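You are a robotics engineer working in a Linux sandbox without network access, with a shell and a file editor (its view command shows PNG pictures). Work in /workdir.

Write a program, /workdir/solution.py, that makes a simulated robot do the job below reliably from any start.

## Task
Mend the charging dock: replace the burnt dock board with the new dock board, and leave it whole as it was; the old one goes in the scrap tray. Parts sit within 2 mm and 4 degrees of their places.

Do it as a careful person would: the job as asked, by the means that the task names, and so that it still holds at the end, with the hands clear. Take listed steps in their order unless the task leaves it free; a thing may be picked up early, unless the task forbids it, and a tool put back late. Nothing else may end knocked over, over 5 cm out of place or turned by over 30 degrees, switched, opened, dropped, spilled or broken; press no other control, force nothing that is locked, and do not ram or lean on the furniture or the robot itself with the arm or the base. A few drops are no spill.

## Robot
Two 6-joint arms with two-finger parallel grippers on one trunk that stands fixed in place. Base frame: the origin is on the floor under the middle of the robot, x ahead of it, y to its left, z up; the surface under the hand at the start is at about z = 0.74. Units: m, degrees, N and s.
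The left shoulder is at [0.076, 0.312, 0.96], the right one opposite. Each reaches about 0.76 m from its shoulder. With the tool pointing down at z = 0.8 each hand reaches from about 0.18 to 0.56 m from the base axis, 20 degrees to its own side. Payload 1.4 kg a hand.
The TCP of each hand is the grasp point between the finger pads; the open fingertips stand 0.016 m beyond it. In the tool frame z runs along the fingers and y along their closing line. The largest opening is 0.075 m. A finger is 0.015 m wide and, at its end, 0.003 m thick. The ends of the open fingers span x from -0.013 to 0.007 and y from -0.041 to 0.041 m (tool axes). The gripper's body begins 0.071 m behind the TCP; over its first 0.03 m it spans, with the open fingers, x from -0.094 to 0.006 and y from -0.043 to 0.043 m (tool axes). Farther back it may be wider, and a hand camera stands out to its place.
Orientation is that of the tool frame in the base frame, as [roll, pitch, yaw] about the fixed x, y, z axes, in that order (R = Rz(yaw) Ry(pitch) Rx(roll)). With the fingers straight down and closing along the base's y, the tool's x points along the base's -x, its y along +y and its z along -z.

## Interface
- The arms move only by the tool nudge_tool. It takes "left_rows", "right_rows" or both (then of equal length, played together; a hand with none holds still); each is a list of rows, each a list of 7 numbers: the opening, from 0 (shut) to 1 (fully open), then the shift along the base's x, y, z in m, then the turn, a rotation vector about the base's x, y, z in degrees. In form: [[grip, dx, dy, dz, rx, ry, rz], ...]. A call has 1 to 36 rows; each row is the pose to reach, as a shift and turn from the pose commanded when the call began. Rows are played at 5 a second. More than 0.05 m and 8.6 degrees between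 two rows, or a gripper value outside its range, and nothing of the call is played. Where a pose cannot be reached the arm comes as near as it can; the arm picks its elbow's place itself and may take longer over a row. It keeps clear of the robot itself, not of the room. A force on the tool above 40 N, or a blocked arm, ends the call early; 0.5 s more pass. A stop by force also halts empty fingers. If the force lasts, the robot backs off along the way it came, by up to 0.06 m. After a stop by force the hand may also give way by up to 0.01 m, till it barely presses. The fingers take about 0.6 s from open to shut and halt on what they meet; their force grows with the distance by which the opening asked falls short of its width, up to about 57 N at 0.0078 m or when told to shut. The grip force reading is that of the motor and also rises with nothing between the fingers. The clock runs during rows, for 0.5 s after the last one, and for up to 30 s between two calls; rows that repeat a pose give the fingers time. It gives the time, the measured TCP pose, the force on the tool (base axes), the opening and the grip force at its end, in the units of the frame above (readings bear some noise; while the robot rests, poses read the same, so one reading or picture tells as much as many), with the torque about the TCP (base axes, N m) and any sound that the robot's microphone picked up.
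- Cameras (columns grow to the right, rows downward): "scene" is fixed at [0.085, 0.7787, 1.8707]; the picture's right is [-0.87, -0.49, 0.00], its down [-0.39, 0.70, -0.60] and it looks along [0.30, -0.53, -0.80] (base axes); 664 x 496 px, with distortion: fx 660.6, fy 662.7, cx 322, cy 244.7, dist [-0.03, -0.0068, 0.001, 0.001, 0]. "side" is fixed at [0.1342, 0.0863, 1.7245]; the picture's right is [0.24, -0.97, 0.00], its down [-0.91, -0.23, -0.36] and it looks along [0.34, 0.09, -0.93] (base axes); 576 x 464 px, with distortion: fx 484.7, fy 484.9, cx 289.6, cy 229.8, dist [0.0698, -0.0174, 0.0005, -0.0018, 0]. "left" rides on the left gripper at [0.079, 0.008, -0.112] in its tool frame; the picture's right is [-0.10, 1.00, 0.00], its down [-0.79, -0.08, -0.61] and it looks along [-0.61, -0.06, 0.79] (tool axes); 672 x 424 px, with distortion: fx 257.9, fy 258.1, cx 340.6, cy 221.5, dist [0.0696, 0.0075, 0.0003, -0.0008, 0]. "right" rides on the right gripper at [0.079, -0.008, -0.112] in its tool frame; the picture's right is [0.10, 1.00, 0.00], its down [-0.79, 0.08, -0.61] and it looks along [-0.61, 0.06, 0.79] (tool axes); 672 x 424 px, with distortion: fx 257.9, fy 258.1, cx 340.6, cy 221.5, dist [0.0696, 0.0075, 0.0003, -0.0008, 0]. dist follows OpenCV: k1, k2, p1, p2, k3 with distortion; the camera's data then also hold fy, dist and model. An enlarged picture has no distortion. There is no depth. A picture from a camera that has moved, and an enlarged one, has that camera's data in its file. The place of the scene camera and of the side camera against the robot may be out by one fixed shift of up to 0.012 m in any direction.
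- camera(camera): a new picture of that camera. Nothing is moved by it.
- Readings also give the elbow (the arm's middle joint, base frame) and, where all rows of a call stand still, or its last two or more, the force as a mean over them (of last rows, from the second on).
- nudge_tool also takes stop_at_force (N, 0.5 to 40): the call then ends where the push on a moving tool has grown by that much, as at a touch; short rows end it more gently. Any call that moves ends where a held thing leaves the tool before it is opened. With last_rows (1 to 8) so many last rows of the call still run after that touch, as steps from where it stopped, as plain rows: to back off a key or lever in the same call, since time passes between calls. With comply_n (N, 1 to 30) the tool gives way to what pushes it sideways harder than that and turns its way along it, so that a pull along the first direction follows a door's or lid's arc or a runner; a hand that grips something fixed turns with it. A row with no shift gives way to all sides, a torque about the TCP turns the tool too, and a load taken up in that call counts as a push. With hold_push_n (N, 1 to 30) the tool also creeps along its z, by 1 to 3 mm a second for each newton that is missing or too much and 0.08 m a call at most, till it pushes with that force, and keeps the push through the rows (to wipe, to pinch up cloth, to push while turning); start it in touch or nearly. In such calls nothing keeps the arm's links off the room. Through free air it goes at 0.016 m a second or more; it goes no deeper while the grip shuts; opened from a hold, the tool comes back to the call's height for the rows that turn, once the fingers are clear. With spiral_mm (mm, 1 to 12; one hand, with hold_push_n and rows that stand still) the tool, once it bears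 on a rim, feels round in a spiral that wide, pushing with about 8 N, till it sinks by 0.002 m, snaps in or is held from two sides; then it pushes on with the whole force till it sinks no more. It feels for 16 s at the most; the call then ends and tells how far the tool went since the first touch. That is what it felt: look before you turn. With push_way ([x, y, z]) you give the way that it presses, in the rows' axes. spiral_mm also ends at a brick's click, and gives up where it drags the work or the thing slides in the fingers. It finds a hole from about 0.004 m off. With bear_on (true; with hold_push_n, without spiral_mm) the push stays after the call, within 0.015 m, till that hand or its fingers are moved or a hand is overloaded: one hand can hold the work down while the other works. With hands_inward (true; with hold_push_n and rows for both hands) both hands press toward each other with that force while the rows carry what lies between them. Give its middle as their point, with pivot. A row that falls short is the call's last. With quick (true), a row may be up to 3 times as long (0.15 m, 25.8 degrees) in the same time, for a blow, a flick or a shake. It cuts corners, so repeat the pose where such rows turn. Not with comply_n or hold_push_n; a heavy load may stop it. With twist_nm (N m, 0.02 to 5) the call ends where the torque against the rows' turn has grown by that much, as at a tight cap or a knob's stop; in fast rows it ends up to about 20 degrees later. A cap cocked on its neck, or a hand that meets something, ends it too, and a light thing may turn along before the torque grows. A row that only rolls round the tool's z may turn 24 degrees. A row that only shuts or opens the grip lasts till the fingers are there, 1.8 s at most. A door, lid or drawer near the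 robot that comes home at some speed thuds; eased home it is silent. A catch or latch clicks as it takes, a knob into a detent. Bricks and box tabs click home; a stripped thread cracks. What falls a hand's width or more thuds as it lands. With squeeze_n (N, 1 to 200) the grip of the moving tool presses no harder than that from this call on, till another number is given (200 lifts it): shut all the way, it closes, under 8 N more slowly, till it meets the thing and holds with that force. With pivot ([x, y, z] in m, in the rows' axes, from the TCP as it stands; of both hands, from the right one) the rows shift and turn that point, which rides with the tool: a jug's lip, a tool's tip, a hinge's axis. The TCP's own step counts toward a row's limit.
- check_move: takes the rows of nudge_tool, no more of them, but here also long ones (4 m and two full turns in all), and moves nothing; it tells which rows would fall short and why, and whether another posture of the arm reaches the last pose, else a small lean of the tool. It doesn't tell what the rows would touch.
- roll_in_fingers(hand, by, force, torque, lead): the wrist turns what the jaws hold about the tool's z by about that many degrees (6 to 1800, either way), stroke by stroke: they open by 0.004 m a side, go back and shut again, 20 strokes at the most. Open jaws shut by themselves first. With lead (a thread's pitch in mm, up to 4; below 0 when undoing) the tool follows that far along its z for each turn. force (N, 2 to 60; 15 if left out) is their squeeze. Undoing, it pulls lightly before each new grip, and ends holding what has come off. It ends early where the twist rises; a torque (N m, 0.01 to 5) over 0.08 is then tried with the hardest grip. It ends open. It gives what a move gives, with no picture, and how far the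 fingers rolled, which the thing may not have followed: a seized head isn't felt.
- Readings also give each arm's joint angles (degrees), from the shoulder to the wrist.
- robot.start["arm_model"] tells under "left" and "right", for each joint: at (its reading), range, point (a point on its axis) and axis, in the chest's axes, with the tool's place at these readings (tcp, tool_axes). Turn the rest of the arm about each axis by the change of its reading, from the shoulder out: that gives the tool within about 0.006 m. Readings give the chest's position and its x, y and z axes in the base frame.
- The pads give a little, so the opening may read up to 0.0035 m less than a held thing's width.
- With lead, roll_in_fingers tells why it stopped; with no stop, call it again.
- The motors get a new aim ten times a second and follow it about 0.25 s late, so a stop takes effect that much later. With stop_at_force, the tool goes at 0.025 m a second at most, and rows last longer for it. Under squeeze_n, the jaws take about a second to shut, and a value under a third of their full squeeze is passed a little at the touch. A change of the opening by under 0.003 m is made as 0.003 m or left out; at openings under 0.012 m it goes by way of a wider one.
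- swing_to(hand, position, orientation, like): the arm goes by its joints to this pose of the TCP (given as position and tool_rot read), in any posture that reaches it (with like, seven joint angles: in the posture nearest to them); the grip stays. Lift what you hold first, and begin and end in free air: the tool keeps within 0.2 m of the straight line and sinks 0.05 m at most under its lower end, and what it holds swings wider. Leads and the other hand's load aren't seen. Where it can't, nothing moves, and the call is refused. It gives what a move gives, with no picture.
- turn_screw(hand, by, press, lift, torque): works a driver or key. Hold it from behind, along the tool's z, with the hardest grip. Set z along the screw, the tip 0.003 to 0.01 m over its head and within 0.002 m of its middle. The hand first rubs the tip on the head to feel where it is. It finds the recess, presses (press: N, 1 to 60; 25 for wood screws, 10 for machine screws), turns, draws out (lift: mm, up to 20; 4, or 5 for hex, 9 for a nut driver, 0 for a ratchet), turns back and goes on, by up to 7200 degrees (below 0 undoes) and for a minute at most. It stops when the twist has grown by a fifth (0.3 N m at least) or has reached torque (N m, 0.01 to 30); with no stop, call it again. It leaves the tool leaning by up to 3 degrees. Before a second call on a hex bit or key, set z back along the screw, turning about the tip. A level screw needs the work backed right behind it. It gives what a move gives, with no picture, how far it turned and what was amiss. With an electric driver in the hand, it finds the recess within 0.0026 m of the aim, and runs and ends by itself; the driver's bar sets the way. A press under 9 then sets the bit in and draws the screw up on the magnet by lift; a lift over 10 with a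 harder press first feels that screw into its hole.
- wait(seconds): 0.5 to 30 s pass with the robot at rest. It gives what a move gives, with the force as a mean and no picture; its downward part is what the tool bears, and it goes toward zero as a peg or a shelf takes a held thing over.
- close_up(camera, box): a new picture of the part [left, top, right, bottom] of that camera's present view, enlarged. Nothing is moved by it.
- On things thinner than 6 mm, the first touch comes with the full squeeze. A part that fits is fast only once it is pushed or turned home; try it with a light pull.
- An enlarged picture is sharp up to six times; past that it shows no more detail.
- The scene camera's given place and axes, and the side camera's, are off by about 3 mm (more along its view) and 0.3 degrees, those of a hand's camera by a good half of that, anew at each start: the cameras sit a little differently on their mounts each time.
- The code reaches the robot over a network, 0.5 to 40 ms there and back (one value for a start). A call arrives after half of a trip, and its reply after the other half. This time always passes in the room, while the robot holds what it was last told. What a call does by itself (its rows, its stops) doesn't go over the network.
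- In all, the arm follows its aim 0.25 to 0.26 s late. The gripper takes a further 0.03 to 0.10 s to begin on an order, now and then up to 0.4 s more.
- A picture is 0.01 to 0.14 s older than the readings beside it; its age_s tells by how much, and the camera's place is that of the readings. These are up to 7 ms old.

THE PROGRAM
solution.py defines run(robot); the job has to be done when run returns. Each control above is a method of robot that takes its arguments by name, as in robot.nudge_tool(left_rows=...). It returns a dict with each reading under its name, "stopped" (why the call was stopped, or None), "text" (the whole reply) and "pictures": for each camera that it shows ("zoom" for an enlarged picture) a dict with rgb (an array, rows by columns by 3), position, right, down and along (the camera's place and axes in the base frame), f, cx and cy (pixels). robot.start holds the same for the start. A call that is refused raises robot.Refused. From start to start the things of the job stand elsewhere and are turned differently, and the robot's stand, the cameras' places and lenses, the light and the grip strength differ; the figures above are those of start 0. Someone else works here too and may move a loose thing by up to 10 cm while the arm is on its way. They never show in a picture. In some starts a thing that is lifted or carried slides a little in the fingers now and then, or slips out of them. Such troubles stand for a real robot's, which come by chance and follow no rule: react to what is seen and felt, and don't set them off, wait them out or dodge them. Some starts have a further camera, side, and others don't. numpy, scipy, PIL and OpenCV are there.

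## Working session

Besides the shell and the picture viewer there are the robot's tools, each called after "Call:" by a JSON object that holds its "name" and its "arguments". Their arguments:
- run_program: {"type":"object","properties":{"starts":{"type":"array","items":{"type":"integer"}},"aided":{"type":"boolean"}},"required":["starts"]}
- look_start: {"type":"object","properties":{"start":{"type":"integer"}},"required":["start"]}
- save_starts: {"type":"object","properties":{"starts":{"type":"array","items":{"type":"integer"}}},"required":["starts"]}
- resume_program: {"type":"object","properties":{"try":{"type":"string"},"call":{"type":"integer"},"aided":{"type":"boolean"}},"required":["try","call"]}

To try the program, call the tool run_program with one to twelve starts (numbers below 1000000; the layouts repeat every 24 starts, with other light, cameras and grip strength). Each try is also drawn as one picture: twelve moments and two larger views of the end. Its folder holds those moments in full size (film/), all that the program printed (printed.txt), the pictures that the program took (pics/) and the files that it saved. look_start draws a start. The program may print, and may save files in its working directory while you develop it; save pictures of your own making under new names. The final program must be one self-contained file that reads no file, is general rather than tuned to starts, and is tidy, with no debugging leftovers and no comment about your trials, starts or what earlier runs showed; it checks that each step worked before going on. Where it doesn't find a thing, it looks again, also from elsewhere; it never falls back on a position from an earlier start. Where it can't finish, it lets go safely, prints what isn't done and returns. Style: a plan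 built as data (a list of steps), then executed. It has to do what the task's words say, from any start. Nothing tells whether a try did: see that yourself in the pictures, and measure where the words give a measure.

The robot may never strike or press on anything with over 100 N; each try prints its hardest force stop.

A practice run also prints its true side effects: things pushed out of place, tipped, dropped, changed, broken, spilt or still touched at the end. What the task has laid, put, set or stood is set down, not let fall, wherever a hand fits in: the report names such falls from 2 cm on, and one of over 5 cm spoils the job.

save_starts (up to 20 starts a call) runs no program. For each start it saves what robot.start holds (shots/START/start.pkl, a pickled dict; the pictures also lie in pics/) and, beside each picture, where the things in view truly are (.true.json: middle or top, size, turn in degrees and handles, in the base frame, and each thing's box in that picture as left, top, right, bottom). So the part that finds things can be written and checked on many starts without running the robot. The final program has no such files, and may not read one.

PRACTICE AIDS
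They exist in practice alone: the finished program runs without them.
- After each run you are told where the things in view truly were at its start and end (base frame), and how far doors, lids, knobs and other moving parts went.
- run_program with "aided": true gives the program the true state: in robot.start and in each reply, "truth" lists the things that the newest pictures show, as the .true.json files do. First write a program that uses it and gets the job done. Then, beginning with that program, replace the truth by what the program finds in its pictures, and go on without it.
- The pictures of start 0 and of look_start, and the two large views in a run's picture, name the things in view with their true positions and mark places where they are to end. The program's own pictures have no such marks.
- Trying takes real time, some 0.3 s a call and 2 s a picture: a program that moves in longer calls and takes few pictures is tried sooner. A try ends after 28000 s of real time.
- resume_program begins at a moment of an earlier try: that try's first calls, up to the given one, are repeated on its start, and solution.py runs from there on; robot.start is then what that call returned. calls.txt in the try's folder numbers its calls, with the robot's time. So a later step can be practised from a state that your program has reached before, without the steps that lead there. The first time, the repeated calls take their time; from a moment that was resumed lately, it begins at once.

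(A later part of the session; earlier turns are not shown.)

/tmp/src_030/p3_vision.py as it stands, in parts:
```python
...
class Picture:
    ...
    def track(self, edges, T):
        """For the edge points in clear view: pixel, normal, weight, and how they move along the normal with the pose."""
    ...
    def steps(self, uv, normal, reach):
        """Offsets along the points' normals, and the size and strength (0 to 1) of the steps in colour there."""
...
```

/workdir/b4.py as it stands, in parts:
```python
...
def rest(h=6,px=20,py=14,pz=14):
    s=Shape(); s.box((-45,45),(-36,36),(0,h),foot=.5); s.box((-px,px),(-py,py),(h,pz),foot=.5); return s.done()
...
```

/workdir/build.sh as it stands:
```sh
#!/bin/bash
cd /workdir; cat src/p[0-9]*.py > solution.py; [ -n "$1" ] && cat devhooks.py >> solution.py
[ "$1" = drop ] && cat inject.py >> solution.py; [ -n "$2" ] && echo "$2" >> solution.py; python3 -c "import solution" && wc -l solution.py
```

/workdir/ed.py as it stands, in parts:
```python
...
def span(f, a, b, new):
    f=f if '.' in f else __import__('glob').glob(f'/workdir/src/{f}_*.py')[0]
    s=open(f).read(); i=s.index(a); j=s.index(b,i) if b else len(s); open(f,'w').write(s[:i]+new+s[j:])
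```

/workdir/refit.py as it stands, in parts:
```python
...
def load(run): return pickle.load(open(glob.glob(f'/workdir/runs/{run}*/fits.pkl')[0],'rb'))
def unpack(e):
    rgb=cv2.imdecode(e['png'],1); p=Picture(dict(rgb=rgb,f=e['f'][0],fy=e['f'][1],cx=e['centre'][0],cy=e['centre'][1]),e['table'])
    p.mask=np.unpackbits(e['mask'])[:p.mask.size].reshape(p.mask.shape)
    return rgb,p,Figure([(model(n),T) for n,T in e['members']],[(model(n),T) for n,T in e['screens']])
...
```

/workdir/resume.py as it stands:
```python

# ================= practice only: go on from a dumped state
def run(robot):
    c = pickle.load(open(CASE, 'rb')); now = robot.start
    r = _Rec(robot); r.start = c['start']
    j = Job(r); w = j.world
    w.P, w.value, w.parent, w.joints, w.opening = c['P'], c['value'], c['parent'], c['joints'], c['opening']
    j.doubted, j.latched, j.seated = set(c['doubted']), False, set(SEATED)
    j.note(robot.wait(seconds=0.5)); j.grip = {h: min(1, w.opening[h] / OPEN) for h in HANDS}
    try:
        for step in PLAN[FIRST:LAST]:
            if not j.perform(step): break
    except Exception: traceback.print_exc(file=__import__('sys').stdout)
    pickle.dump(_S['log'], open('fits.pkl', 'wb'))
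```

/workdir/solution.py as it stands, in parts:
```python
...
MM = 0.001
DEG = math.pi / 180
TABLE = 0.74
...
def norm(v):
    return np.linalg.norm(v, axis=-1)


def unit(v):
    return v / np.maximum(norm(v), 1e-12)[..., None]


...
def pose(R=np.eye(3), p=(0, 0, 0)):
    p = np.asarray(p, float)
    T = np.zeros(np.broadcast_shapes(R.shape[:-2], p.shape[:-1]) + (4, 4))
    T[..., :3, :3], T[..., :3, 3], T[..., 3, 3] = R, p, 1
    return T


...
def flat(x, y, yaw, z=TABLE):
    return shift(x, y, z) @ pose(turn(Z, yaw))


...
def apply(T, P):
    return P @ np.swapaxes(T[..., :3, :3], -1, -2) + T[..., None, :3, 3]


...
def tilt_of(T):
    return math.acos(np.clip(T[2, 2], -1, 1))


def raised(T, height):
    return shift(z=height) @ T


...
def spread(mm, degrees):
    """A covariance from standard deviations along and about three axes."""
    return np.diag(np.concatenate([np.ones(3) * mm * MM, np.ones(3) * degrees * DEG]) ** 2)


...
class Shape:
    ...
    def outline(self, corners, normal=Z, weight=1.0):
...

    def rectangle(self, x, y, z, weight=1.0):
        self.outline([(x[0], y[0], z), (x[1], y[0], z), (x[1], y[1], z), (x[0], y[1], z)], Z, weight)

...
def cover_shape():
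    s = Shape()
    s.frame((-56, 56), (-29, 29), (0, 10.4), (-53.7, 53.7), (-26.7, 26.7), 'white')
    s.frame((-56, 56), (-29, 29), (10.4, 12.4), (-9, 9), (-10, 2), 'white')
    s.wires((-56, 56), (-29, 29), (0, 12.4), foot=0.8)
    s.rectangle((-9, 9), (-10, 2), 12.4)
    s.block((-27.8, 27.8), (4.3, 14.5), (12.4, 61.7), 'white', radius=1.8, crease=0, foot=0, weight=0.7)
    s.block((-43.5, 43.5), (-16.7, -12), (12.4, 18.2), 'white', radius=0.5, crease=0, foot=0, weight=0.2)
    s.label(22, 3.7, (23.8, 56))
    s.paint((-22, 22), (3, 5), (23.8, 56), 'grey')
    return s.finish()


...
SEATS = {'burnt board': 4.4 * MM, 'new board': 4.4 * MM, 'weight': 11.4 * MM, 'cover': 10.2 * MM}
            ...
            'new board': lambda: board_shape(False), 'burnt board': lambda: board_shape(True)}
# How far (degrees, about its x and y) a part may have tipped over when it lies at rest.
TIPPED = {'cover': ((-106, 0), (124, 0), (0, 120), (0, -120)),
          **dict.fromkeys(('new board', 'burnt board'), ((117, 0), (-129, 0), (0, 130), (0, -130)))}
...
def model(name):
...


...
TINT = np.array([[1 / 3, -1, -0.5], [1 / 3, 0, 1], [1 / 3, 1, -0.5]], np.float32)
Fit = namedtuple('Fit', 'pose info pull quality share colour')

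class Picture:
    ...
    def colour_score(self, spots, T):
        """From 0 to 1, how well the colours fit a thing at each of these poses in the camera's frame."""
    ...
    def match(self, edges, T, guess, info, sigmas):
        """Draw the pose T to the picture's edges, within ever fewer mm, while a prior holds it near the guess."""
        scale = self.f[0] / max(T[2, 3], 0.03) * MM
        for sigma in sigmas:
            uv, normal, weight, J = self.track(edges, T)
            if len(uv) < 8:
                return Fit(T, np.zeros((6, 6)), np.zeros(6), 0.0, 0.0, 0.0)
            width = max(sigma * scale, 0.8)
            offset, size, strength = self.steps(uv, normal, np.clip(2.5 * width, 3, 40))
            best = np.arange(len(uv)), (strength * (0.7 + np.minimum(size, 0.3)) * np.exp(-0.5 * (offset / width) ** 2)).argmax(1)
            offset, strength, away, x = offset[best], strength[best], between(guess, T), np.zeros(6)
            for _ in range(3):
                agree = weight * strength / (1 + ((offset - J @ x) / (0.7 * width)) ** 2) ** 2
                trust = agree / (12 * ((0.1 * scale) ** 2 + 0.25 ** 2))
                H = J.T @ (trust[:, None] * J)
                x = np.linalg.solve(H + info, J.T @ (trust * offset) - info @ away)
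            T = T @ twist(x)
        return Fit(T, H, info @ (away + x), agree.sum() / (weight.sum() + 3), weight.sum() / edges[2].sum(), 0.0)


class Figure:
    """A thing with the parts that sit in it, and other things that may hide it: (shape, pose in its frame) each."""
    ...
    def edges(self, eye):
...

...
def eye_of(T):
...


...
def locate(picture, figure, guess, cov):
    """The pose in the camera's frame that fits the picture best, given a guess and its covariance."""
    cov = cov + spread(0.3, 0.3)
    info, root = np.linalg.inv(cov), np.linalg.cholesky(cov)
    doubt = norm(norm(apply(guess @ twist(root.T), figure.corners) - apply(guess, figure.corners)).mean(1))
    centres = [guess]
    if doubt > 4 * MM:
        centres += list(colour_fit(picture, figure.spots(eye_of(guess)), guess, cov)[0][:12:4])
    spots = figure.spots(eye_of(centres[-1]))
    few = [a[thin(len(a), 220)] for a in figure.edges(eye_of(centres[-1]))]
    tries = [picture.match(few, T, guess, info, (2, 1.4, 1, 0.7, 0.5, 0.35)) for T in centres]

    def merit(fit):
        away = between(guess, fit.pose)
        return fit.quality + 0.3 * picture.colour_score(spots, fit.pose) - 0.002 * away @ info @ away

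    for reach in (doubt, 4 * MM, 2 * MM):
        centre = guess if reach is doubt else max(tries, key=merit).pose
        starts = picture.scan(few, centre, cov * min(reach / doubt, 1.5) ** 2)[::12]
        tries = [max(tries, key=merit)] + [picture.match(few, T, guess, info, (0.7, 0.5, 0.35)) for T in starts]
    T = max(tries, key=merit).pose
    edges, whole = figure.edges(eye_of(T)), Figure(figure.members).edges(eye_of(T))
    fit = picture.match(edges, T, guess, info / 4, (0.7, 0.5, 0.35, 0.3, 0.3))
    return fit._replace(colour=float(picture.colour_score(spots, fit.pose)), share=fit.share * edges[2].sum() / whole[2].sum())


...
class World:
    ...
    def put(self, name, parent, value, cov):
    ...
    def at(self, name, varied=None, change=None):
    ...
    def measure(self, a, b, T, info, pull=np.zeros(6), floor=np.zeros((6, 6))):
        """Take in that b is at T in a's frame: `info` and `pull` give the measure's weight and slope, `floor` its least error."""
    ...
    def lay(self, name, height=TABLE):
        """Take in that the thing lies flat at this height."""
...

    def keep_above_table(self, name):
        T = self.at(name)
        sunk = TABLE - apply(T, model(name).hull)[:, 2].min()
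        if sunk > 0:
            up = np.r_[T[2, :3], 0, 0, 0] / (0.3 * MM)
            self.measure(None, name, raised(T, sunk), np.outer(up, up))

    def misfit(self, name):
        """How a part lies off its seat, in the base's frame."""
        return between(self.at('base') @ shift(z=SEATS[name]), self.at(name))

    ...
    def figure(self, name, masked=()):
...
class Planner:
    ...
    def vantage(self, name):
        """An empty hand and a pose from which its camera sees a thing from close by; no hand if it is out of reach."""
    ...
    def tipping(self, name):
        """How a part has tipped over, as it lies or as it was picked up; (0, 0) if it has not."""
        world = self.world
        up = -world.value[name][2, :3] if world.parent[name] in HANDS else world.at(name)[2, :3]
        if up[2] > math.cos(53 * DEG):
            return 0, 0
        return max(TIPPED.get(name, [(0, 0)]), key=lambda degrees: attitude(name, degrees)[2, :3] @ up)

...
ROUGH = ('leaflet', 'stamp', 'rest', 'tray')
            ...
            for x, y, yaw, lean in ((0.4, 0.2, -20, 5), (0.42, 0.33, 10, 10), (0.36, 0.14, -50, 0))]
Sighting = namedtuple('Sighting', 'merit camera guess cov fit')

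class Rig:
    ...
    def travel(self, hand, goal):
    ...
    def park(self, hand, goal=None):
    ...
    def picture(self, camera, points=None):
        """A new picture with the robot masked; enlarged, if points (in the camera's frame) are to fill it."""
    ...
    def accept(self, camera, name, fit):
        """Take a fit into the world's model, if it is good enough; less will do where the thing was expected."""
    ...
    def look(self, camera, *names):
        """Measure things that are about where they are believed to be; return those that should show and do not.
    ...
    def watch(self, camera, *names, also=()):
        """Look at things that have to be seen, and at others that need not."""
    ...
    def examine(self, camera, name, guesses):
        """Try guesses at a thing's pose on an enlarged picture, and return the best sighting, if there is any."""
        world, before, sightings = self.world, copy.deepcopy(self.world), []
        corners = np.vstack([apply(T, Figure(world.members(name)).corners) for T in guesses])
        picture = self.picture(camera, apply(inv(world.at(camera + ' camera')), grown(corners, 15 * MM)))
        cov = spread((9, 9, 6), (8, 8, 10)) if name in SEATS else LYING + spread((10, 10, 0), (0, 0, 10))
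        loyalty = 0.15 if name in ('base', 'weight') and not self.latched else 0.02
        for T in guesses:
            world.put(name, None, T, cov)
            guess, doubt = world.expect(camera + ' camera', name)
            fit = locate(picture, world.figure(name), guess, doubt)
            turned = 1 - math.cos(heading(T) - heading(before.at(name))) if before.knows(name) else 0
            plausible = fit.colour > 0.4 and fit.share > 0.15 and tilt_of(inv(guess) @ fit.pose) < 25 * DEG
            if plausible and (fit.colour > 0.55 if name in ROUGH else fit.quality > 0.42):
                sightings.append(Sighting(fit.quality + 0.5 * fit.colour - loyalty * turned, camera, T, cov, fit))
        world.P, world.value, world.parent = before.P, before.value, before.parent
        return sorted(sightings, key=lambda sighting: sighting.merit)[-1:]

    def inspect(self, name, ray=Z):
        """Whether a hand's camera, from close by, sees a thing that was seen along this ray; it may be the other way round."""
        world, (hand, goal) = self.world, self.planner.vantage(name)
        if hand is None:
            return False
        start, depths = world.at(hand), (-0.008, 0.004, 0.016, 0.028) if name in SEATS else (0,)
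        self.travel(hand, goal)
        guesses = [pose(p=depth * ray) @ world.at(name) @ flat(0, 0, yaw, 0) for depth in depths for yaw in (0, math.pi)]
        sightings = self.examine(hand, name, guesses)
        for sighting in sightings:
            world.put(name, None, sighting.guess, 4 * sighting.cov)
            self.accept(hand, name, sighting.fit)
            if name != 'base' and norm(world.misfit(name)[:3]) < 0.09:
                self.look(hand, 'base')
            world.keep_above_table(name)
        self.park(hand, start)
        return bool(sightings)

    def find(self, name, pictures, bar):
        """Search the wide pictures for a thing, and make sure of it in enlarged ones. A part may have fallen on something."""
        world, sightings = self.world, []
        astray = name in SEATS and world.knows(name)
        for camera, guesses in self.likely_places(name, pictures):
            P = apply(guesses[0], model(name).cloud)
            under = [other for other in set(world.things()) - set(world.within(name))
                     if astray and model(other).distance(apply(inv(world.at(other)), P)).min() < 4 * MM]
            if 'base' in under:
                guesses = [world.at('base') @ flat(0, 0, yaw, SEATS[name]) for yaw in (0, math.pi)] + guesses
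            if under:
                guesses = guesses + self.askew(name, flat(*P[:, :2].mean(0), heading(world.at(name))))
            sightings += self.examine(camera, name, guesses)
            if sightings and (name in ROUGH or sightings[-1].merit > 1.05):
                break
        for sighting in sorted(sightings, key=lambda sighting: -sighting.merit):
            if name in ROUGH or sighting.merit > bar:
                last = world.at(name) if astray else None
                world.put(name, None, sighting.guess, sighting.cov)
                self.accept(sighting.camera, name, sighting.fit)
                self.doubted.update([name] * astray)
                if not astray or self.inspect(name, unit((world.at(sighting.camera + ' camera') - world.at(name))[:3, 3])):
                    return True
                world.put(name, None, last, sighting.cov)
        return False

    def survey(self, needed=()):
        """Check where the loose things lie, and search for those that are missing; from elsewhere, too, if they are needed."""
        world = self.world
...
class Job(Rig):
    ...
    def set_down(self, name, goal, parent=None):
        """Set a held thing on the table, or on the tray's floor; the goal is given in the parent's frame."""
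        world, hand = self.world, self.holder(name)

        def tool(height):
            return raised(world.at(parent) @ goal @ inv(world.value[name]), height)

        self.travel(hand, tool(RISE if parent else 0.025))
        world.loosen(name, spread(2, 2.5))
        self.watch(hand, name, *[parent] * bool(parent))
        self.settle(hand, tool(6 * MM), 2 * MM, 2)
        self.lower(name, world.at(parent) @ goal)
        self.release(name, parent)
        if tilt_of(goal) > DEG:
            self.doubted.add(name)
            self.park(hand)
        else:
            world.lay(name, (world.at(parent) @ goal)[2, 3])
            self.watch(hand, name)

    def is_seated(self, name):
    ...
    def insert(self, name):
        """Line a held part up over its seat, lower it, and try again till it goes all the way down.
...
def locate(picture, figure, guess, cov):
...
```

```bash
cd /workdir && cat > /tmp/e.py <<'E'
import sys; sys.path.insert(0,'/workdir'); from ed import *
sub('p1', """    def rectangle(self, x, y, z, weight=1.0):
        self.outline([(x[0], y[0], z), (x[1], y[0], z), (x[1], y[1], z), (x[0], y[1], z)], Z, weight)""",
"""    def rectangle(self, x, y, z, weight=1.0, normal=Z):
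        self.outline([(x[0], y[0], z), (x[1], y[0], z), (x[1], y[1], z), (x[0], y[1], z)], normal, weight)""")
sub('p1', """    s.rectangle((-9, 9), (-10, 2), 12.4)
""", """    s.rectangle((-9, 9), (-10, 2), 12.4)
    s.rectangle((-9, 9), (-10, 2), 10.4, 1.5, -Z)
    s.rectangle((-53.7, 53.7), (-26.7, 26.7), 0, 0.5, -Z)
""")
sub('p3', "Fit = namedtuple('Fit', 'pose info pull quality share colour')",
"""# Of a fit: how well the edges agree, what share of them is in clear view, how well the colours agree, and the edges' number.
Fit = namedtuple('Fit', 'pose info pull quality share colour detail', defaults=[0.0] * 4)""")
sub('p3', "return Fit(T, np.zeros((6, 6)), np.zeros(6), 0.0, 0.0, 0.0)", "return Fit(T, np.zeros((6, 6)), np.zeros(6))")
sub('p3', "weight.sum() / edges[2].sum(), 0.0)", "weight.sum() / edges[2].sum())")
sub('p3', """    edges, whole = figure.edges(eye_of(T)), Figure(figure.members).edges(eye_of(T))
""", """    edges, detail = figure.edges(eye_of(T)), Figure(figure.members).edges(eye_of(T))[2].sum()
""")
sub('p3', "return fit._replace(colour=float(picture.colour_score(spots, fit.pose)), share=fit.share * edges[2].sum() / whole[2].sum())",
 "return fit._replace(share=fit.share * edges[2].sum() / detail, colour=float(picture.colour_score(spots, fit.pose)), detail=detail)")
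span('p4', "    def keep_above_table", "    def misfit", '''    def keep_above_table(self, name):
        """Take in that the thing does not reach into the table; tell whether that can be believed."""
        T = self.at(name)
        sunk = TABLE - apply(T, model(name).hull)[:, 2].min()
        if 0 < sunk < 8 * MM:
            up = np.r_[T[2, :3], 0, 0, 0] / (0.3 * MM)
            self.measure(None, name, raised(T, sunk), np.outer(up, up))
        return sunk < 8 * MM

''')
sub('p6', """                sightings.append(Sighting(fit.quality + 0.5 * fit.colour - loyalty * turned, camera, T, cov, fit))
""", """                sparse_view = math.log(max(280 / fit.detail, 1)) if name in SEATS else 0
                sightings.append(Sighting(fit.quality + 0.5 * fit.colour - 0.25 * sparse_view - loyalty * turned, camera, T, cov, fit))
""")
span('p6', "    def inspect(", "    def find(", '''    def inspect(self, name, ray=Z, bar=0.0):
        """Whether a hand's camera, from close by, sees a thing that was seen along this ray; it may be the other way round."""
        world, (hand, goal), seen = self.world, self.planner.vantage(name), False
        if hand is None:
            return False
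        start, depths = world.at(hand), (-0.008, 0.004, 0.016, 0.028) if name in SEATS else (0,)
        self.travel(hand, goal)
        guesses = [pose(p=depth * ray) @ world.at(name) @ flat(0, 0, yaw, 0) for depth in depths for yaw in (0, math.pi)]
        for sighting in self.examine(hand, name, guesses):
            if sighting.merit > bar:
                world.put(name, None, sighting.guess, 4 * sighting.cov)
                self.accept(hand, name, sighting.fit)
                if name != 'base' and norm(world.misfit(name)[:3]) < 0.09:
                    self.look(hand, 'base')
                seen = world.keep_above_table(name)
        self.park(hand, start)
        return seen

''')
span('p6', "                last = world.at(name) if astray else None", "        return False\n\n    def survey", '''                last = world.at(name) if astray else None
                world.put(name, None, sighting.guess, sighting.cov)
                self.accept(sighting.camera, name, sighting.fit)
                if not astray:
                    return True
                self.doubted.add(name)
                if self.inspect(name, unit((world.at(sighting.camera + ' camera') - world.at(name))[:3, 3]), bar - 0.07):
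                    return True
                world.put(name, None, last, sighting.cov)
                self.doubted.add(name)
''')
sub('p7', """        if tilt_of(goal) > DEG:
            self.doubted.add(name)
            self.park(hand)
        else:
            world.lay(name, (world.at(parent) @ goal)[2, 3])
            self.watch(hand, name)
""", """        if tilt_of(goal) < DEG:
            world.lay(name, (world.at(parent) @ goal)[2, 3])
        if DEG < tilt_of(goal) < TOPPLING:
            self.doubted.add(name)
            self.park(hand)
        else:
            self.watch(hand, name)
""")
sub('p5', "if up[2] > math.cos(53 * DEG):", "if up[2] > math.cos(TOPPLING):")
sub('p1', "# How far (degrees, about its x and y) a part may have tipped over when it lies at rest.\n", "# How far (degrees, about its x and y) a part may have tipped over when it lies at rest; from less than TOPPLING it rights itself.\nTOPPLING = 53 * DEG\n")
E
python3 /tmp/e.py; grep -n "Fit(" src/*.py; ./build.sh dev; cat resume.py >> solution.py; echo "CASE, SEATED, FIRST, LAST, ATTEMPTS = '/workdir/runs/030_start43/case01.pkl', [], 3, 4, 4" >> solution.py
cat > t29.py <<'E'
from refit import *
for pic in (47,21,33,60,7):
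    e=[e for e in load('031_start43') if e['pic']==pic and e['name']=='cover'][0]
    rgb,p,fig=unpack(e); out=[]
    for yaw in (0,math.pi):
        m=lambda f: f.quality+.5*f.colour-.25*math.log(max(280/f.detail,1))
        f=max((locate(p,fig,pose(p=d*unit(e['fit'][:3,3]))@e['fit']@flat(0,0,yaw,0),spread((9,9,6),(8,8,10))) for d in (-.008,0,.008,.016)),key=m)
        out.append(f'q{f.quality:.2f} c{f.colour:.2f} m{m(f):.2f} W{f.detail:.0f}')
    print(pic,' | '.join(out))
E
python3 t29.py
```

```text
src/p3_vision.py:122:                return Fit(T, np.zeros((6, 6)), np.zeros(6))
src/p3_vision.py:133:        return Fit(T, H, info @ (away + x), agree.sum() / (weight.sum() + 3), weight.sum() / edges[2].sum())
2161 solution.py
47 q0.74 c0.85 m1.10 W214 | q0.63 c0.92 m1.09 W343
21 q0.77 c0.62 m1.08 W304 | q0.61 c0.63 m0.92 W387
33 q0.33 c0.80 m0.73 W304 | q0.57 c0.81 m0.97 W392
60 q0.42 c0.84 m0.84 W357 | q0.83 c0.92 m1.29 W295
7 q0.66 c0.91 m1.12 W299 | q0.54 c0.72 m0.83 W212
```

```bash
cd /workdir && cat > t30.py <<'E'
from refit import *
ims=[]
for pic,yaw in ((47,math.pi),(47,0),(60,math.pi),(7,0)):
    e=[e for e in load('031_start43') if e['pic']==pic and e['name']=='cover'][0]
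    rgb,p,fig=unpack(e)
    m=lambda f: f.quality+.5*f.colour-.25*math.log(max(280/f.detail,1))
    f=max((locate(p,fig,pose(p=d*unit(e['fit'][:3,3]))@e['fit']@flat(0,0,yaw,0),spread((9,9,6),(8,8,10))) for d in (-.008,0,.008,.016)),key=m)
    print(pic,f[3:])
    uv,n,w,J=p.track(fig.edges(eye_of(f.pose)),f.pose); off,size,st=p.steps(uv,n,3); sc=p.f[0]/f.pose[2,3]*MM; wd=max(.3*sc,.8)
    b=np.arange(len(uv)),(st*np.exp(-.5*(off/wd)**2)).argmax(1); a=st[b]/(1+(off[b]/(.7*wd))**2)**2
    k=2; im=cv2.resize(rgb[:,:,::-1],None,fx=k,fy=k,interpolation=cv2.INTER_CUBIC)
    for q,x,ww in zip(uv,a,w): cv2.circle(im,tuple(int(v) for v in (q+.5)*k),2 if ww>.4 else 1,(0,int(255*x),int(255*(1-x))),-1)
    c=(uv.mean(0)*k).astype(int); x0=np.clip(c[0]-380,0,im.shape[1]-760); y0=np.clip(c[1]-290,0,im.shape[0]-580); ims.append(im[y0:y0+580,x0:x0+760])
cv2.imwrite('v/a.png',np.vstack([np.hstack(ims[:2]),np.hstack(ims[2:])]))
E
python3 t30.py
```

```text
47 (np.float64(0.6346533244322202), np.float64(0.9705032315208708), 0.9175182105675204, np.float64(342.63551520353576))
47 (np.float64(0.7385129052369248), np.float64(0.9480207141207714), 0.8534252731577613, np.float64(214.17357439415105))
60 (np.float64(0.8290815418571424), np.float64(0.22583228692506951), 0.9233149998741138, np.float64(294.71630469492374))
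7 (np.float64(0.6620071347260391), np.float64(0.9909451645225805), 0.9089062630274658, np.float64(299.0817781525825))
```

View /workdir/v/a.png

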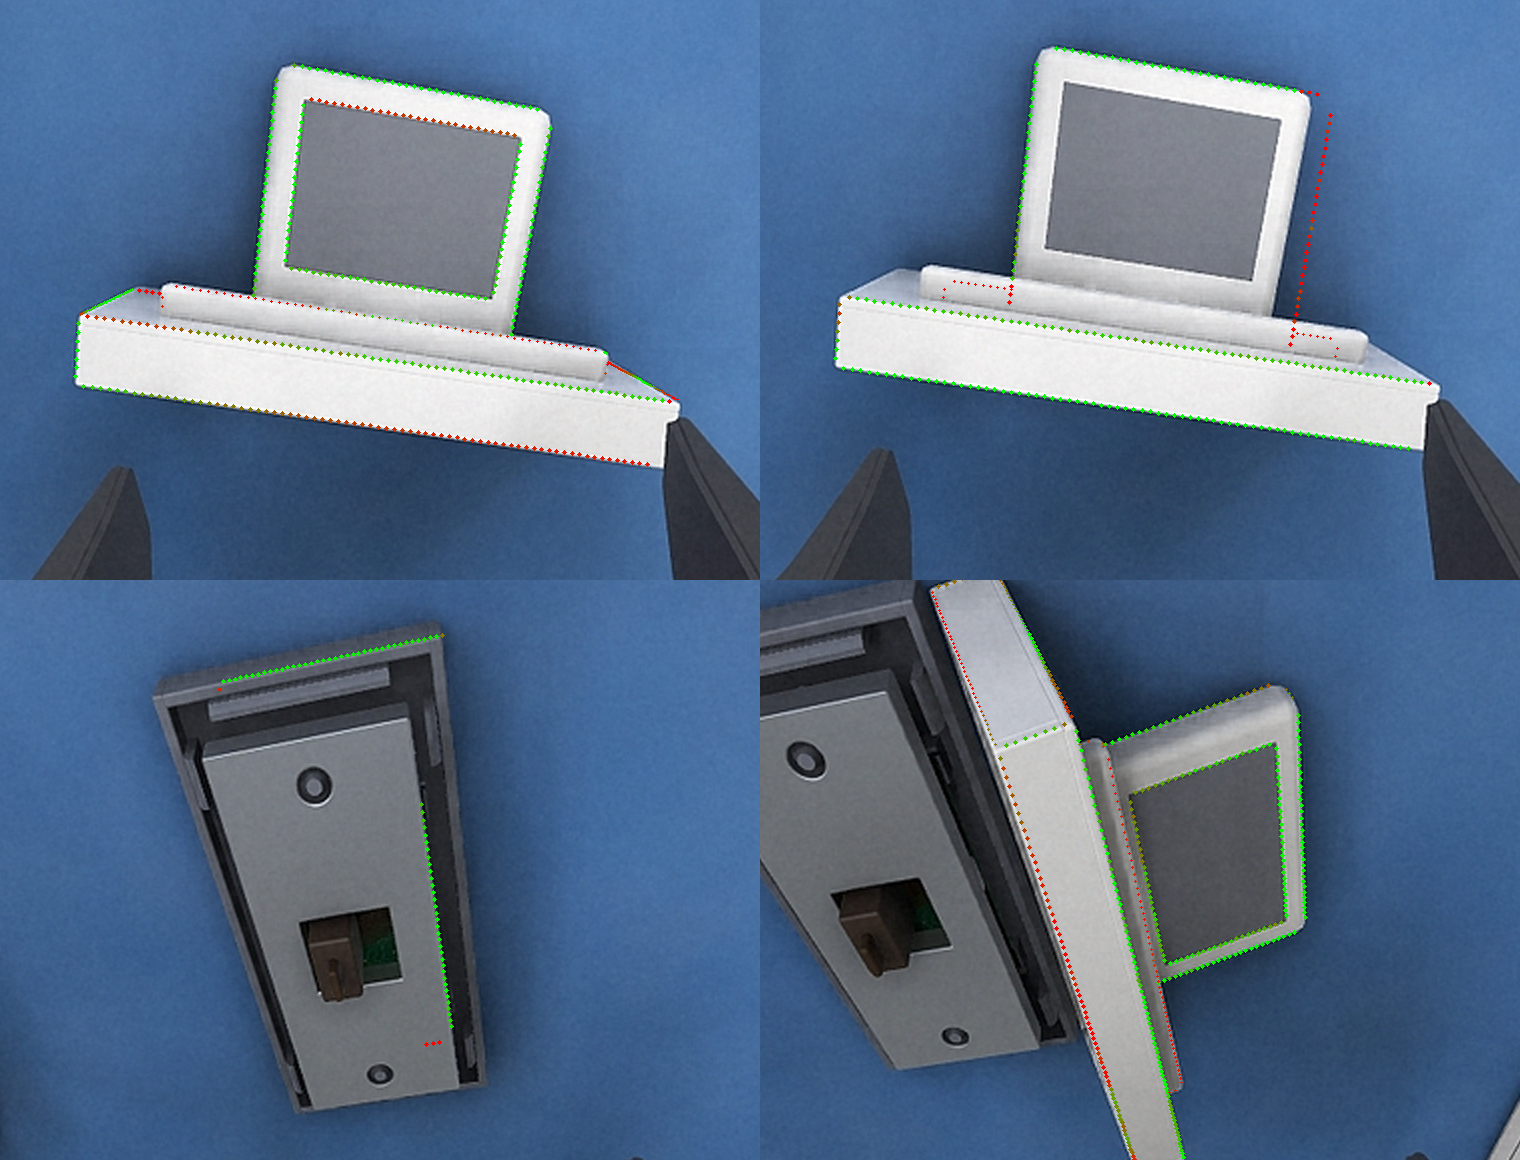

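```bash
cd /workdir && cat > /tmp/e.py <<'E'
import sys; sys.path.insert(0,'/workdir'); from ed import *
sub('p3', """# Of a fit: how well the edges agree, what share of them is in clear view, how well the colours agree, and the edges' number.
Fit = namedtuple('Fit', 'pose info pull quality share colour detail', defaults=[0.0] * 4)""",
"""# Of a fit: how well the edges agree, how many of them and what share are in clear view, and how well the colours agree.
Fit = namedtuple('Fit', 'pose info pull quality count share colour', defaults=[0.0] * 4)""")
sub('p3', "agree.sum() / (weight.sum() + 3), weight.sum() / edges[2].sum())", "agree.sum() / (weight.sum() + 3), weight.sum())")
sub('p3', """    edges, detail = figure.edges(eye_of(T)), Figure(figure.members).edges(eye_of(T))[2].sum()
""", """    edges, whole = figure.edges(eye_of(T)), Figure(figure.members).edges(eye_of(T))
""")
sub('p3', "return fit._replace(share=fit.share * edges[2].sum() / detail, colour=float(picture.colour_score(spots, fit.pose)), detail=detail)",
 "return fit._replace(share=fit.count / whole[2].sum(), colour=float(picture.colour_score(spots, fit.pose)))")
sub('p6', """                sparse_view = math.log(max(280 / fit.detail, 1)) if name in SEATS else 0
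                sightings.append(Sighting(fit.quality + 0.5 * fit.colour - 0.25 * sparse_view - loyalty * turned, camera, T, cov, fit))
""", """                scant = math.log(max(320 / fit.count, 1)) if name == 'cover' else math.log(max(200 / fit.count, 1)) * (name in SEATS)
                sightings.append(Sighting(fit.quality + 0.5 * fit.colour - 0.3 * scant - loyalty * turned, camera, T, cov, fit))
""")
sub('p6', """                scant = math.log(max(320 / fit.count, 1)) if name == 'cover' else math.log(max(200 / fit.count, 1)) * (name in SEATS)
""", """                scant = math.log(max(EDGES_IN_VIEW.get(name, 0) / fit.count, 1))
""")
sub('p6', "Sighting = namedtuple(", "# A part is less surely recognised by fewer edge points than these.\nEDGES_IN_VIEW = {'cover': 320, 'weight': 200, 'new board': 220, 'burnt board': 220}\nSighting = namedtuple(")
sub('p6', "if name in ROUGH or sighting.merit > bar:\n                last", "if name in ROUGH or sighting.merit > bar - 0.15 * astray:\n                last")
E
python3 /tmp/e.py; ./build.sh dev; cat resume.py >> solution.py; echo "CASE, SEATED, FIRST, LAST, ATTEMPTS = '/workdir/runs/030_start43/case01.pkl', [], 3, 4, 4" >> solution.py
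sed -i 's/-.25\*math.log(max(280\/f.detail,1))/-.3*math.log(max(320\/max(f.count,1),1))/; s/f.detail/f.count/' t29.py; python3 t29.py
```

```text
2163 solution.py
47 q0.74 c0.85 m1.03 W203 | q0.63 c0.92 m1.09 W333
21 q0.77 c0.62 m0.81 W130 | q0.61 c0.63 m0.86 W260
33 q0.56 c0.24 m0.22 W70 | q0.57 c0.81 m0.85 W214
60 q0.42 c0.84 m0.51 W105 | q0.83 c0.92 m0.82 W67
7 q0.66 c0.91 m1.09 W296 | q0.54 c0.72 m0.74 W188
```

Call:
{"name": "resume_program", "arguments": {"try": "030_start43", "call": 90, "aided": true}}

```text
start 43: the program ran to its end; ended at 286 s after 103 calls; force stops 0; side effects: none; picture: runs/032_start43/film.png
truly, at the start (base frame, m): dock base middle [0.455, 0.043, 0.75], turned -80.0 degrees; new dock board middle [0.478, 0.274, 0.758], turned 68.0 degrees; dock cover middle [0.455, 0.043, 0.781], turned -80.0 degrees; burnt dock board middle [0.455, 0.043, 0.759], turned -80.0 degrees; dock scrap top [0.525, -0.27, 0.744], turned -93.0 degrees; rubber stamp middle [0.325, 0.0, 0.779], turned -86.0 degrees; board rest middle [0.44, 0.228, 0.747], turned -50.0 degrees; scrap tray middle [0.525, -0.27, 0.754], turned -93.0 degrees
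truly, at the end (base frame, m): dock base middle [0.455, 0.043, 0.75], turned -80.0 degrees; new dock board middle [0.478, 0.274, 0.758], turned 68.0 degrees; steel weight middle [0.455, 0.043, 0.755], turned -80.0 degrees; dock cover middle [0.381, 0.395, 0.771], turned -149.0 degrees; burnt dock board middle [0.456, 0.043, 0.759], turned -80.0 degrees; dock scrap top [0.525, -0.27, 0.744], turned -93.0 degrees; board rest middle [0.44, 0.228, 0.747], turned -50.0 degrees; scrap tray middle [0.525, -0.27, 0.754], turned -93.0 degrees; rubber stamp middle [0.325, 0.0, 0.779], turned -86.0 degrees
c77 left (253,326,229.5 y154.4 t179.9) err [ 0.9 -3.5 -0.3]
  find cover True in ['side', 'scene'] bar 0.9 t163
  leg cover left tilt 0 w56 goal True (380,390,0.0 y-150.0 t0.0) t163
  fingers c78 left (0.075,) -> 75.0 0.0N
  travel c79 left (384,383,110.9 y120.6 t179.4) err [-2.6  1.   0.8]
  see#28 c80 left cover ok q0.72 s1.00 c0.95 inn [-0.9 -0.3  0.4 -0.1  0.1 -0.1] sd [9.5 6.8 3.4 1.2 1.6 1.2] (382,392,0.3 y-149.8 t0.4) err [-3.2 -1.9  0.1] -0.8 tt0 
  settle c82 left (387,383,91.4 y120.1 t err [-0.   0.6  1.2] 0.3 F[0.2, 0.3, 0.9]
  see#29 c83 left cover ok q0.75 s1.00 c0.95 inn [ 0.7  1.5 -0.   0.  -0.1 -0.2] sd [2.2 1.6 1.  0.4 0.4 0.4] (384,389,0.3 y-149.8 t0.5) err [-1.3 -5.2  0.1] -0.8 tt0 
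  settle c84 left (389,381,69.5 y120.3 t err [ 0.4  0.6 -0.8] 0.1 F[0.3, -0.2, 0.4]
  see#30 c85 left cover ok q0.75 s0.97 c0.92 inn [ 0.4  0.6 -0.4 -0.1 -0.1 -0.1] sd [2.2 1.6 0.9 0.3 0.4 0.4] (385,387,0.3 y-149.7 t0.9) err [-0.6 -6.7  0.1] -0.7 tt0 
  settle c87 left (389,379,51.3 y120.3 t err [-0.5  0.1 -1.1] 0.1 F[-1.2, 0.6, -0.4]
  see#31 c88 left cover ok q0.75 s0.95 c0.89 inn [ 0.6 -1.   0.2 -0.1 -0.1 -0.1] sd [2.  1.4 0.9 0.3 0.4 0.3] (383,388,0.2 y-149.8 t0.6) err [-2.1 -5.9  0.1] -0.8 tt0 
  fingers c89 left (0.0, 200) -> 55.2 54.6N
  settle c90 left (389,379,60.9 y120.5 t err [-0.  -0.  -0.3] 0.1 F[-0.5, 0.6, -1.4]
  settle c92 left (388,380,72.6 y120.6 t err [-0.6  1.  -0.6] 0.2 F[0.2, -0.5, -0.9]
  settle c93 left (389,378,89.8 y120.3 t err [ 0.8 -0.9  0.6] 0.2 F[-1.3, -0.2, -1.9]
  see#32 c94 left cover ok q0.66 s0.91 c0.87 inn [-0.4  0.1  0.2 -0.   0.2  0.1] sd [1.8 1.8 1.7 2.2 2.2 2.2] (384,387,39.0 y-149.8 t0.6) err [-2.2 -6.8  0.9] -0.8 tt0 
  leg cover left tilt 0 w56 goal True (380,390,0.0 y-150.0 t0.0) t180
  travel c95 left (386,381,76.5 y120.2 t179.4) err [ 0.7 -0.   0.9]
  see#33 c96 left cover ok q0.66 s0.91 c0.87 inn [-0. -0.  0. -0.  0.  0.] sd [2.  2.  2.  2.5 2.5 2.5] (381,390,25.8 y-149.9 t0.5) err [-2.2 -4.1  0.7] -0.9 tt0 
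  settle c97 left (384,379,56.2 y119.9 t err [-1.4 -1.1 -0.4] 0.4 F[-1.1, 0.5, -0.7]
  lower c98 cover [ 0.3 -0.5  0.4 -0.1 -0.1 -0. ] F[-0.6, 0.3, 2.7]
  bear c99 left 0 F[-0.5, -1.1, 1.6] [384.5 381.  791.2] w55.2
  fingers c100 left (0.075,) -> 75.0 0.0N
  settle c101 left (384,382,88.1 y120.3 t err [-0.1  0.4  0.3] 0.3 F[-0.7, -0.7, -1.0]
  see#34 c102 left cover ok q0.74 s1.00 c0.95 inn [-0.   0.6  0.5  0.7 -0.1  0.1] sd [2.9 2.2 1.6 1.1 1.2 1.6] (378,393,0.0 y-149.9 t0.0) err [-2.9 -2.5 -0.1] -0.9 tt0
```

```bash
cd /workdir && cp -r src /tmp/src_032 && cat > noside.py <<'E'
_run0 = run
def run(robot):
    robot.start['pictures'].pop('side', None); _run0(robot)
E
./build.sh dev && cat noside.py >> solution.py && python3 - <<'E'
import pickle,glob
print([ (d.split('/')[-2], 'side' in pickle.load(open(d,'rb'))['pictures']) for d in sorted(glob.glob('/workdir/shots/*/start.pkl'))])
E
```

```text
2163 solution.py
[('0', True), ('1', True), ('10', True), ('100', True), ('101', True), ('102', True), ('103', True), ('104', True), ('105', True), ('106', True), ('107', True), ('108', True), ('109', True), ('11', True), ('110', True), ('111', True), ('112', True), ('113', True), ('114', True), ('115', True), ('116', True), ('117', True), ('118', True), ('119', True), ('12', True), ('13', True), ('14', True), ('15', True), ('16', True), ('17', True), ('18', True), ('19', True), ('2', True), ('20', True), ('21', True), ('22', True), ('23', True), ('3', True), ('4', True), ('5', True), ('6', True), ('7', True), ('8', True), ('9', True)]
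```

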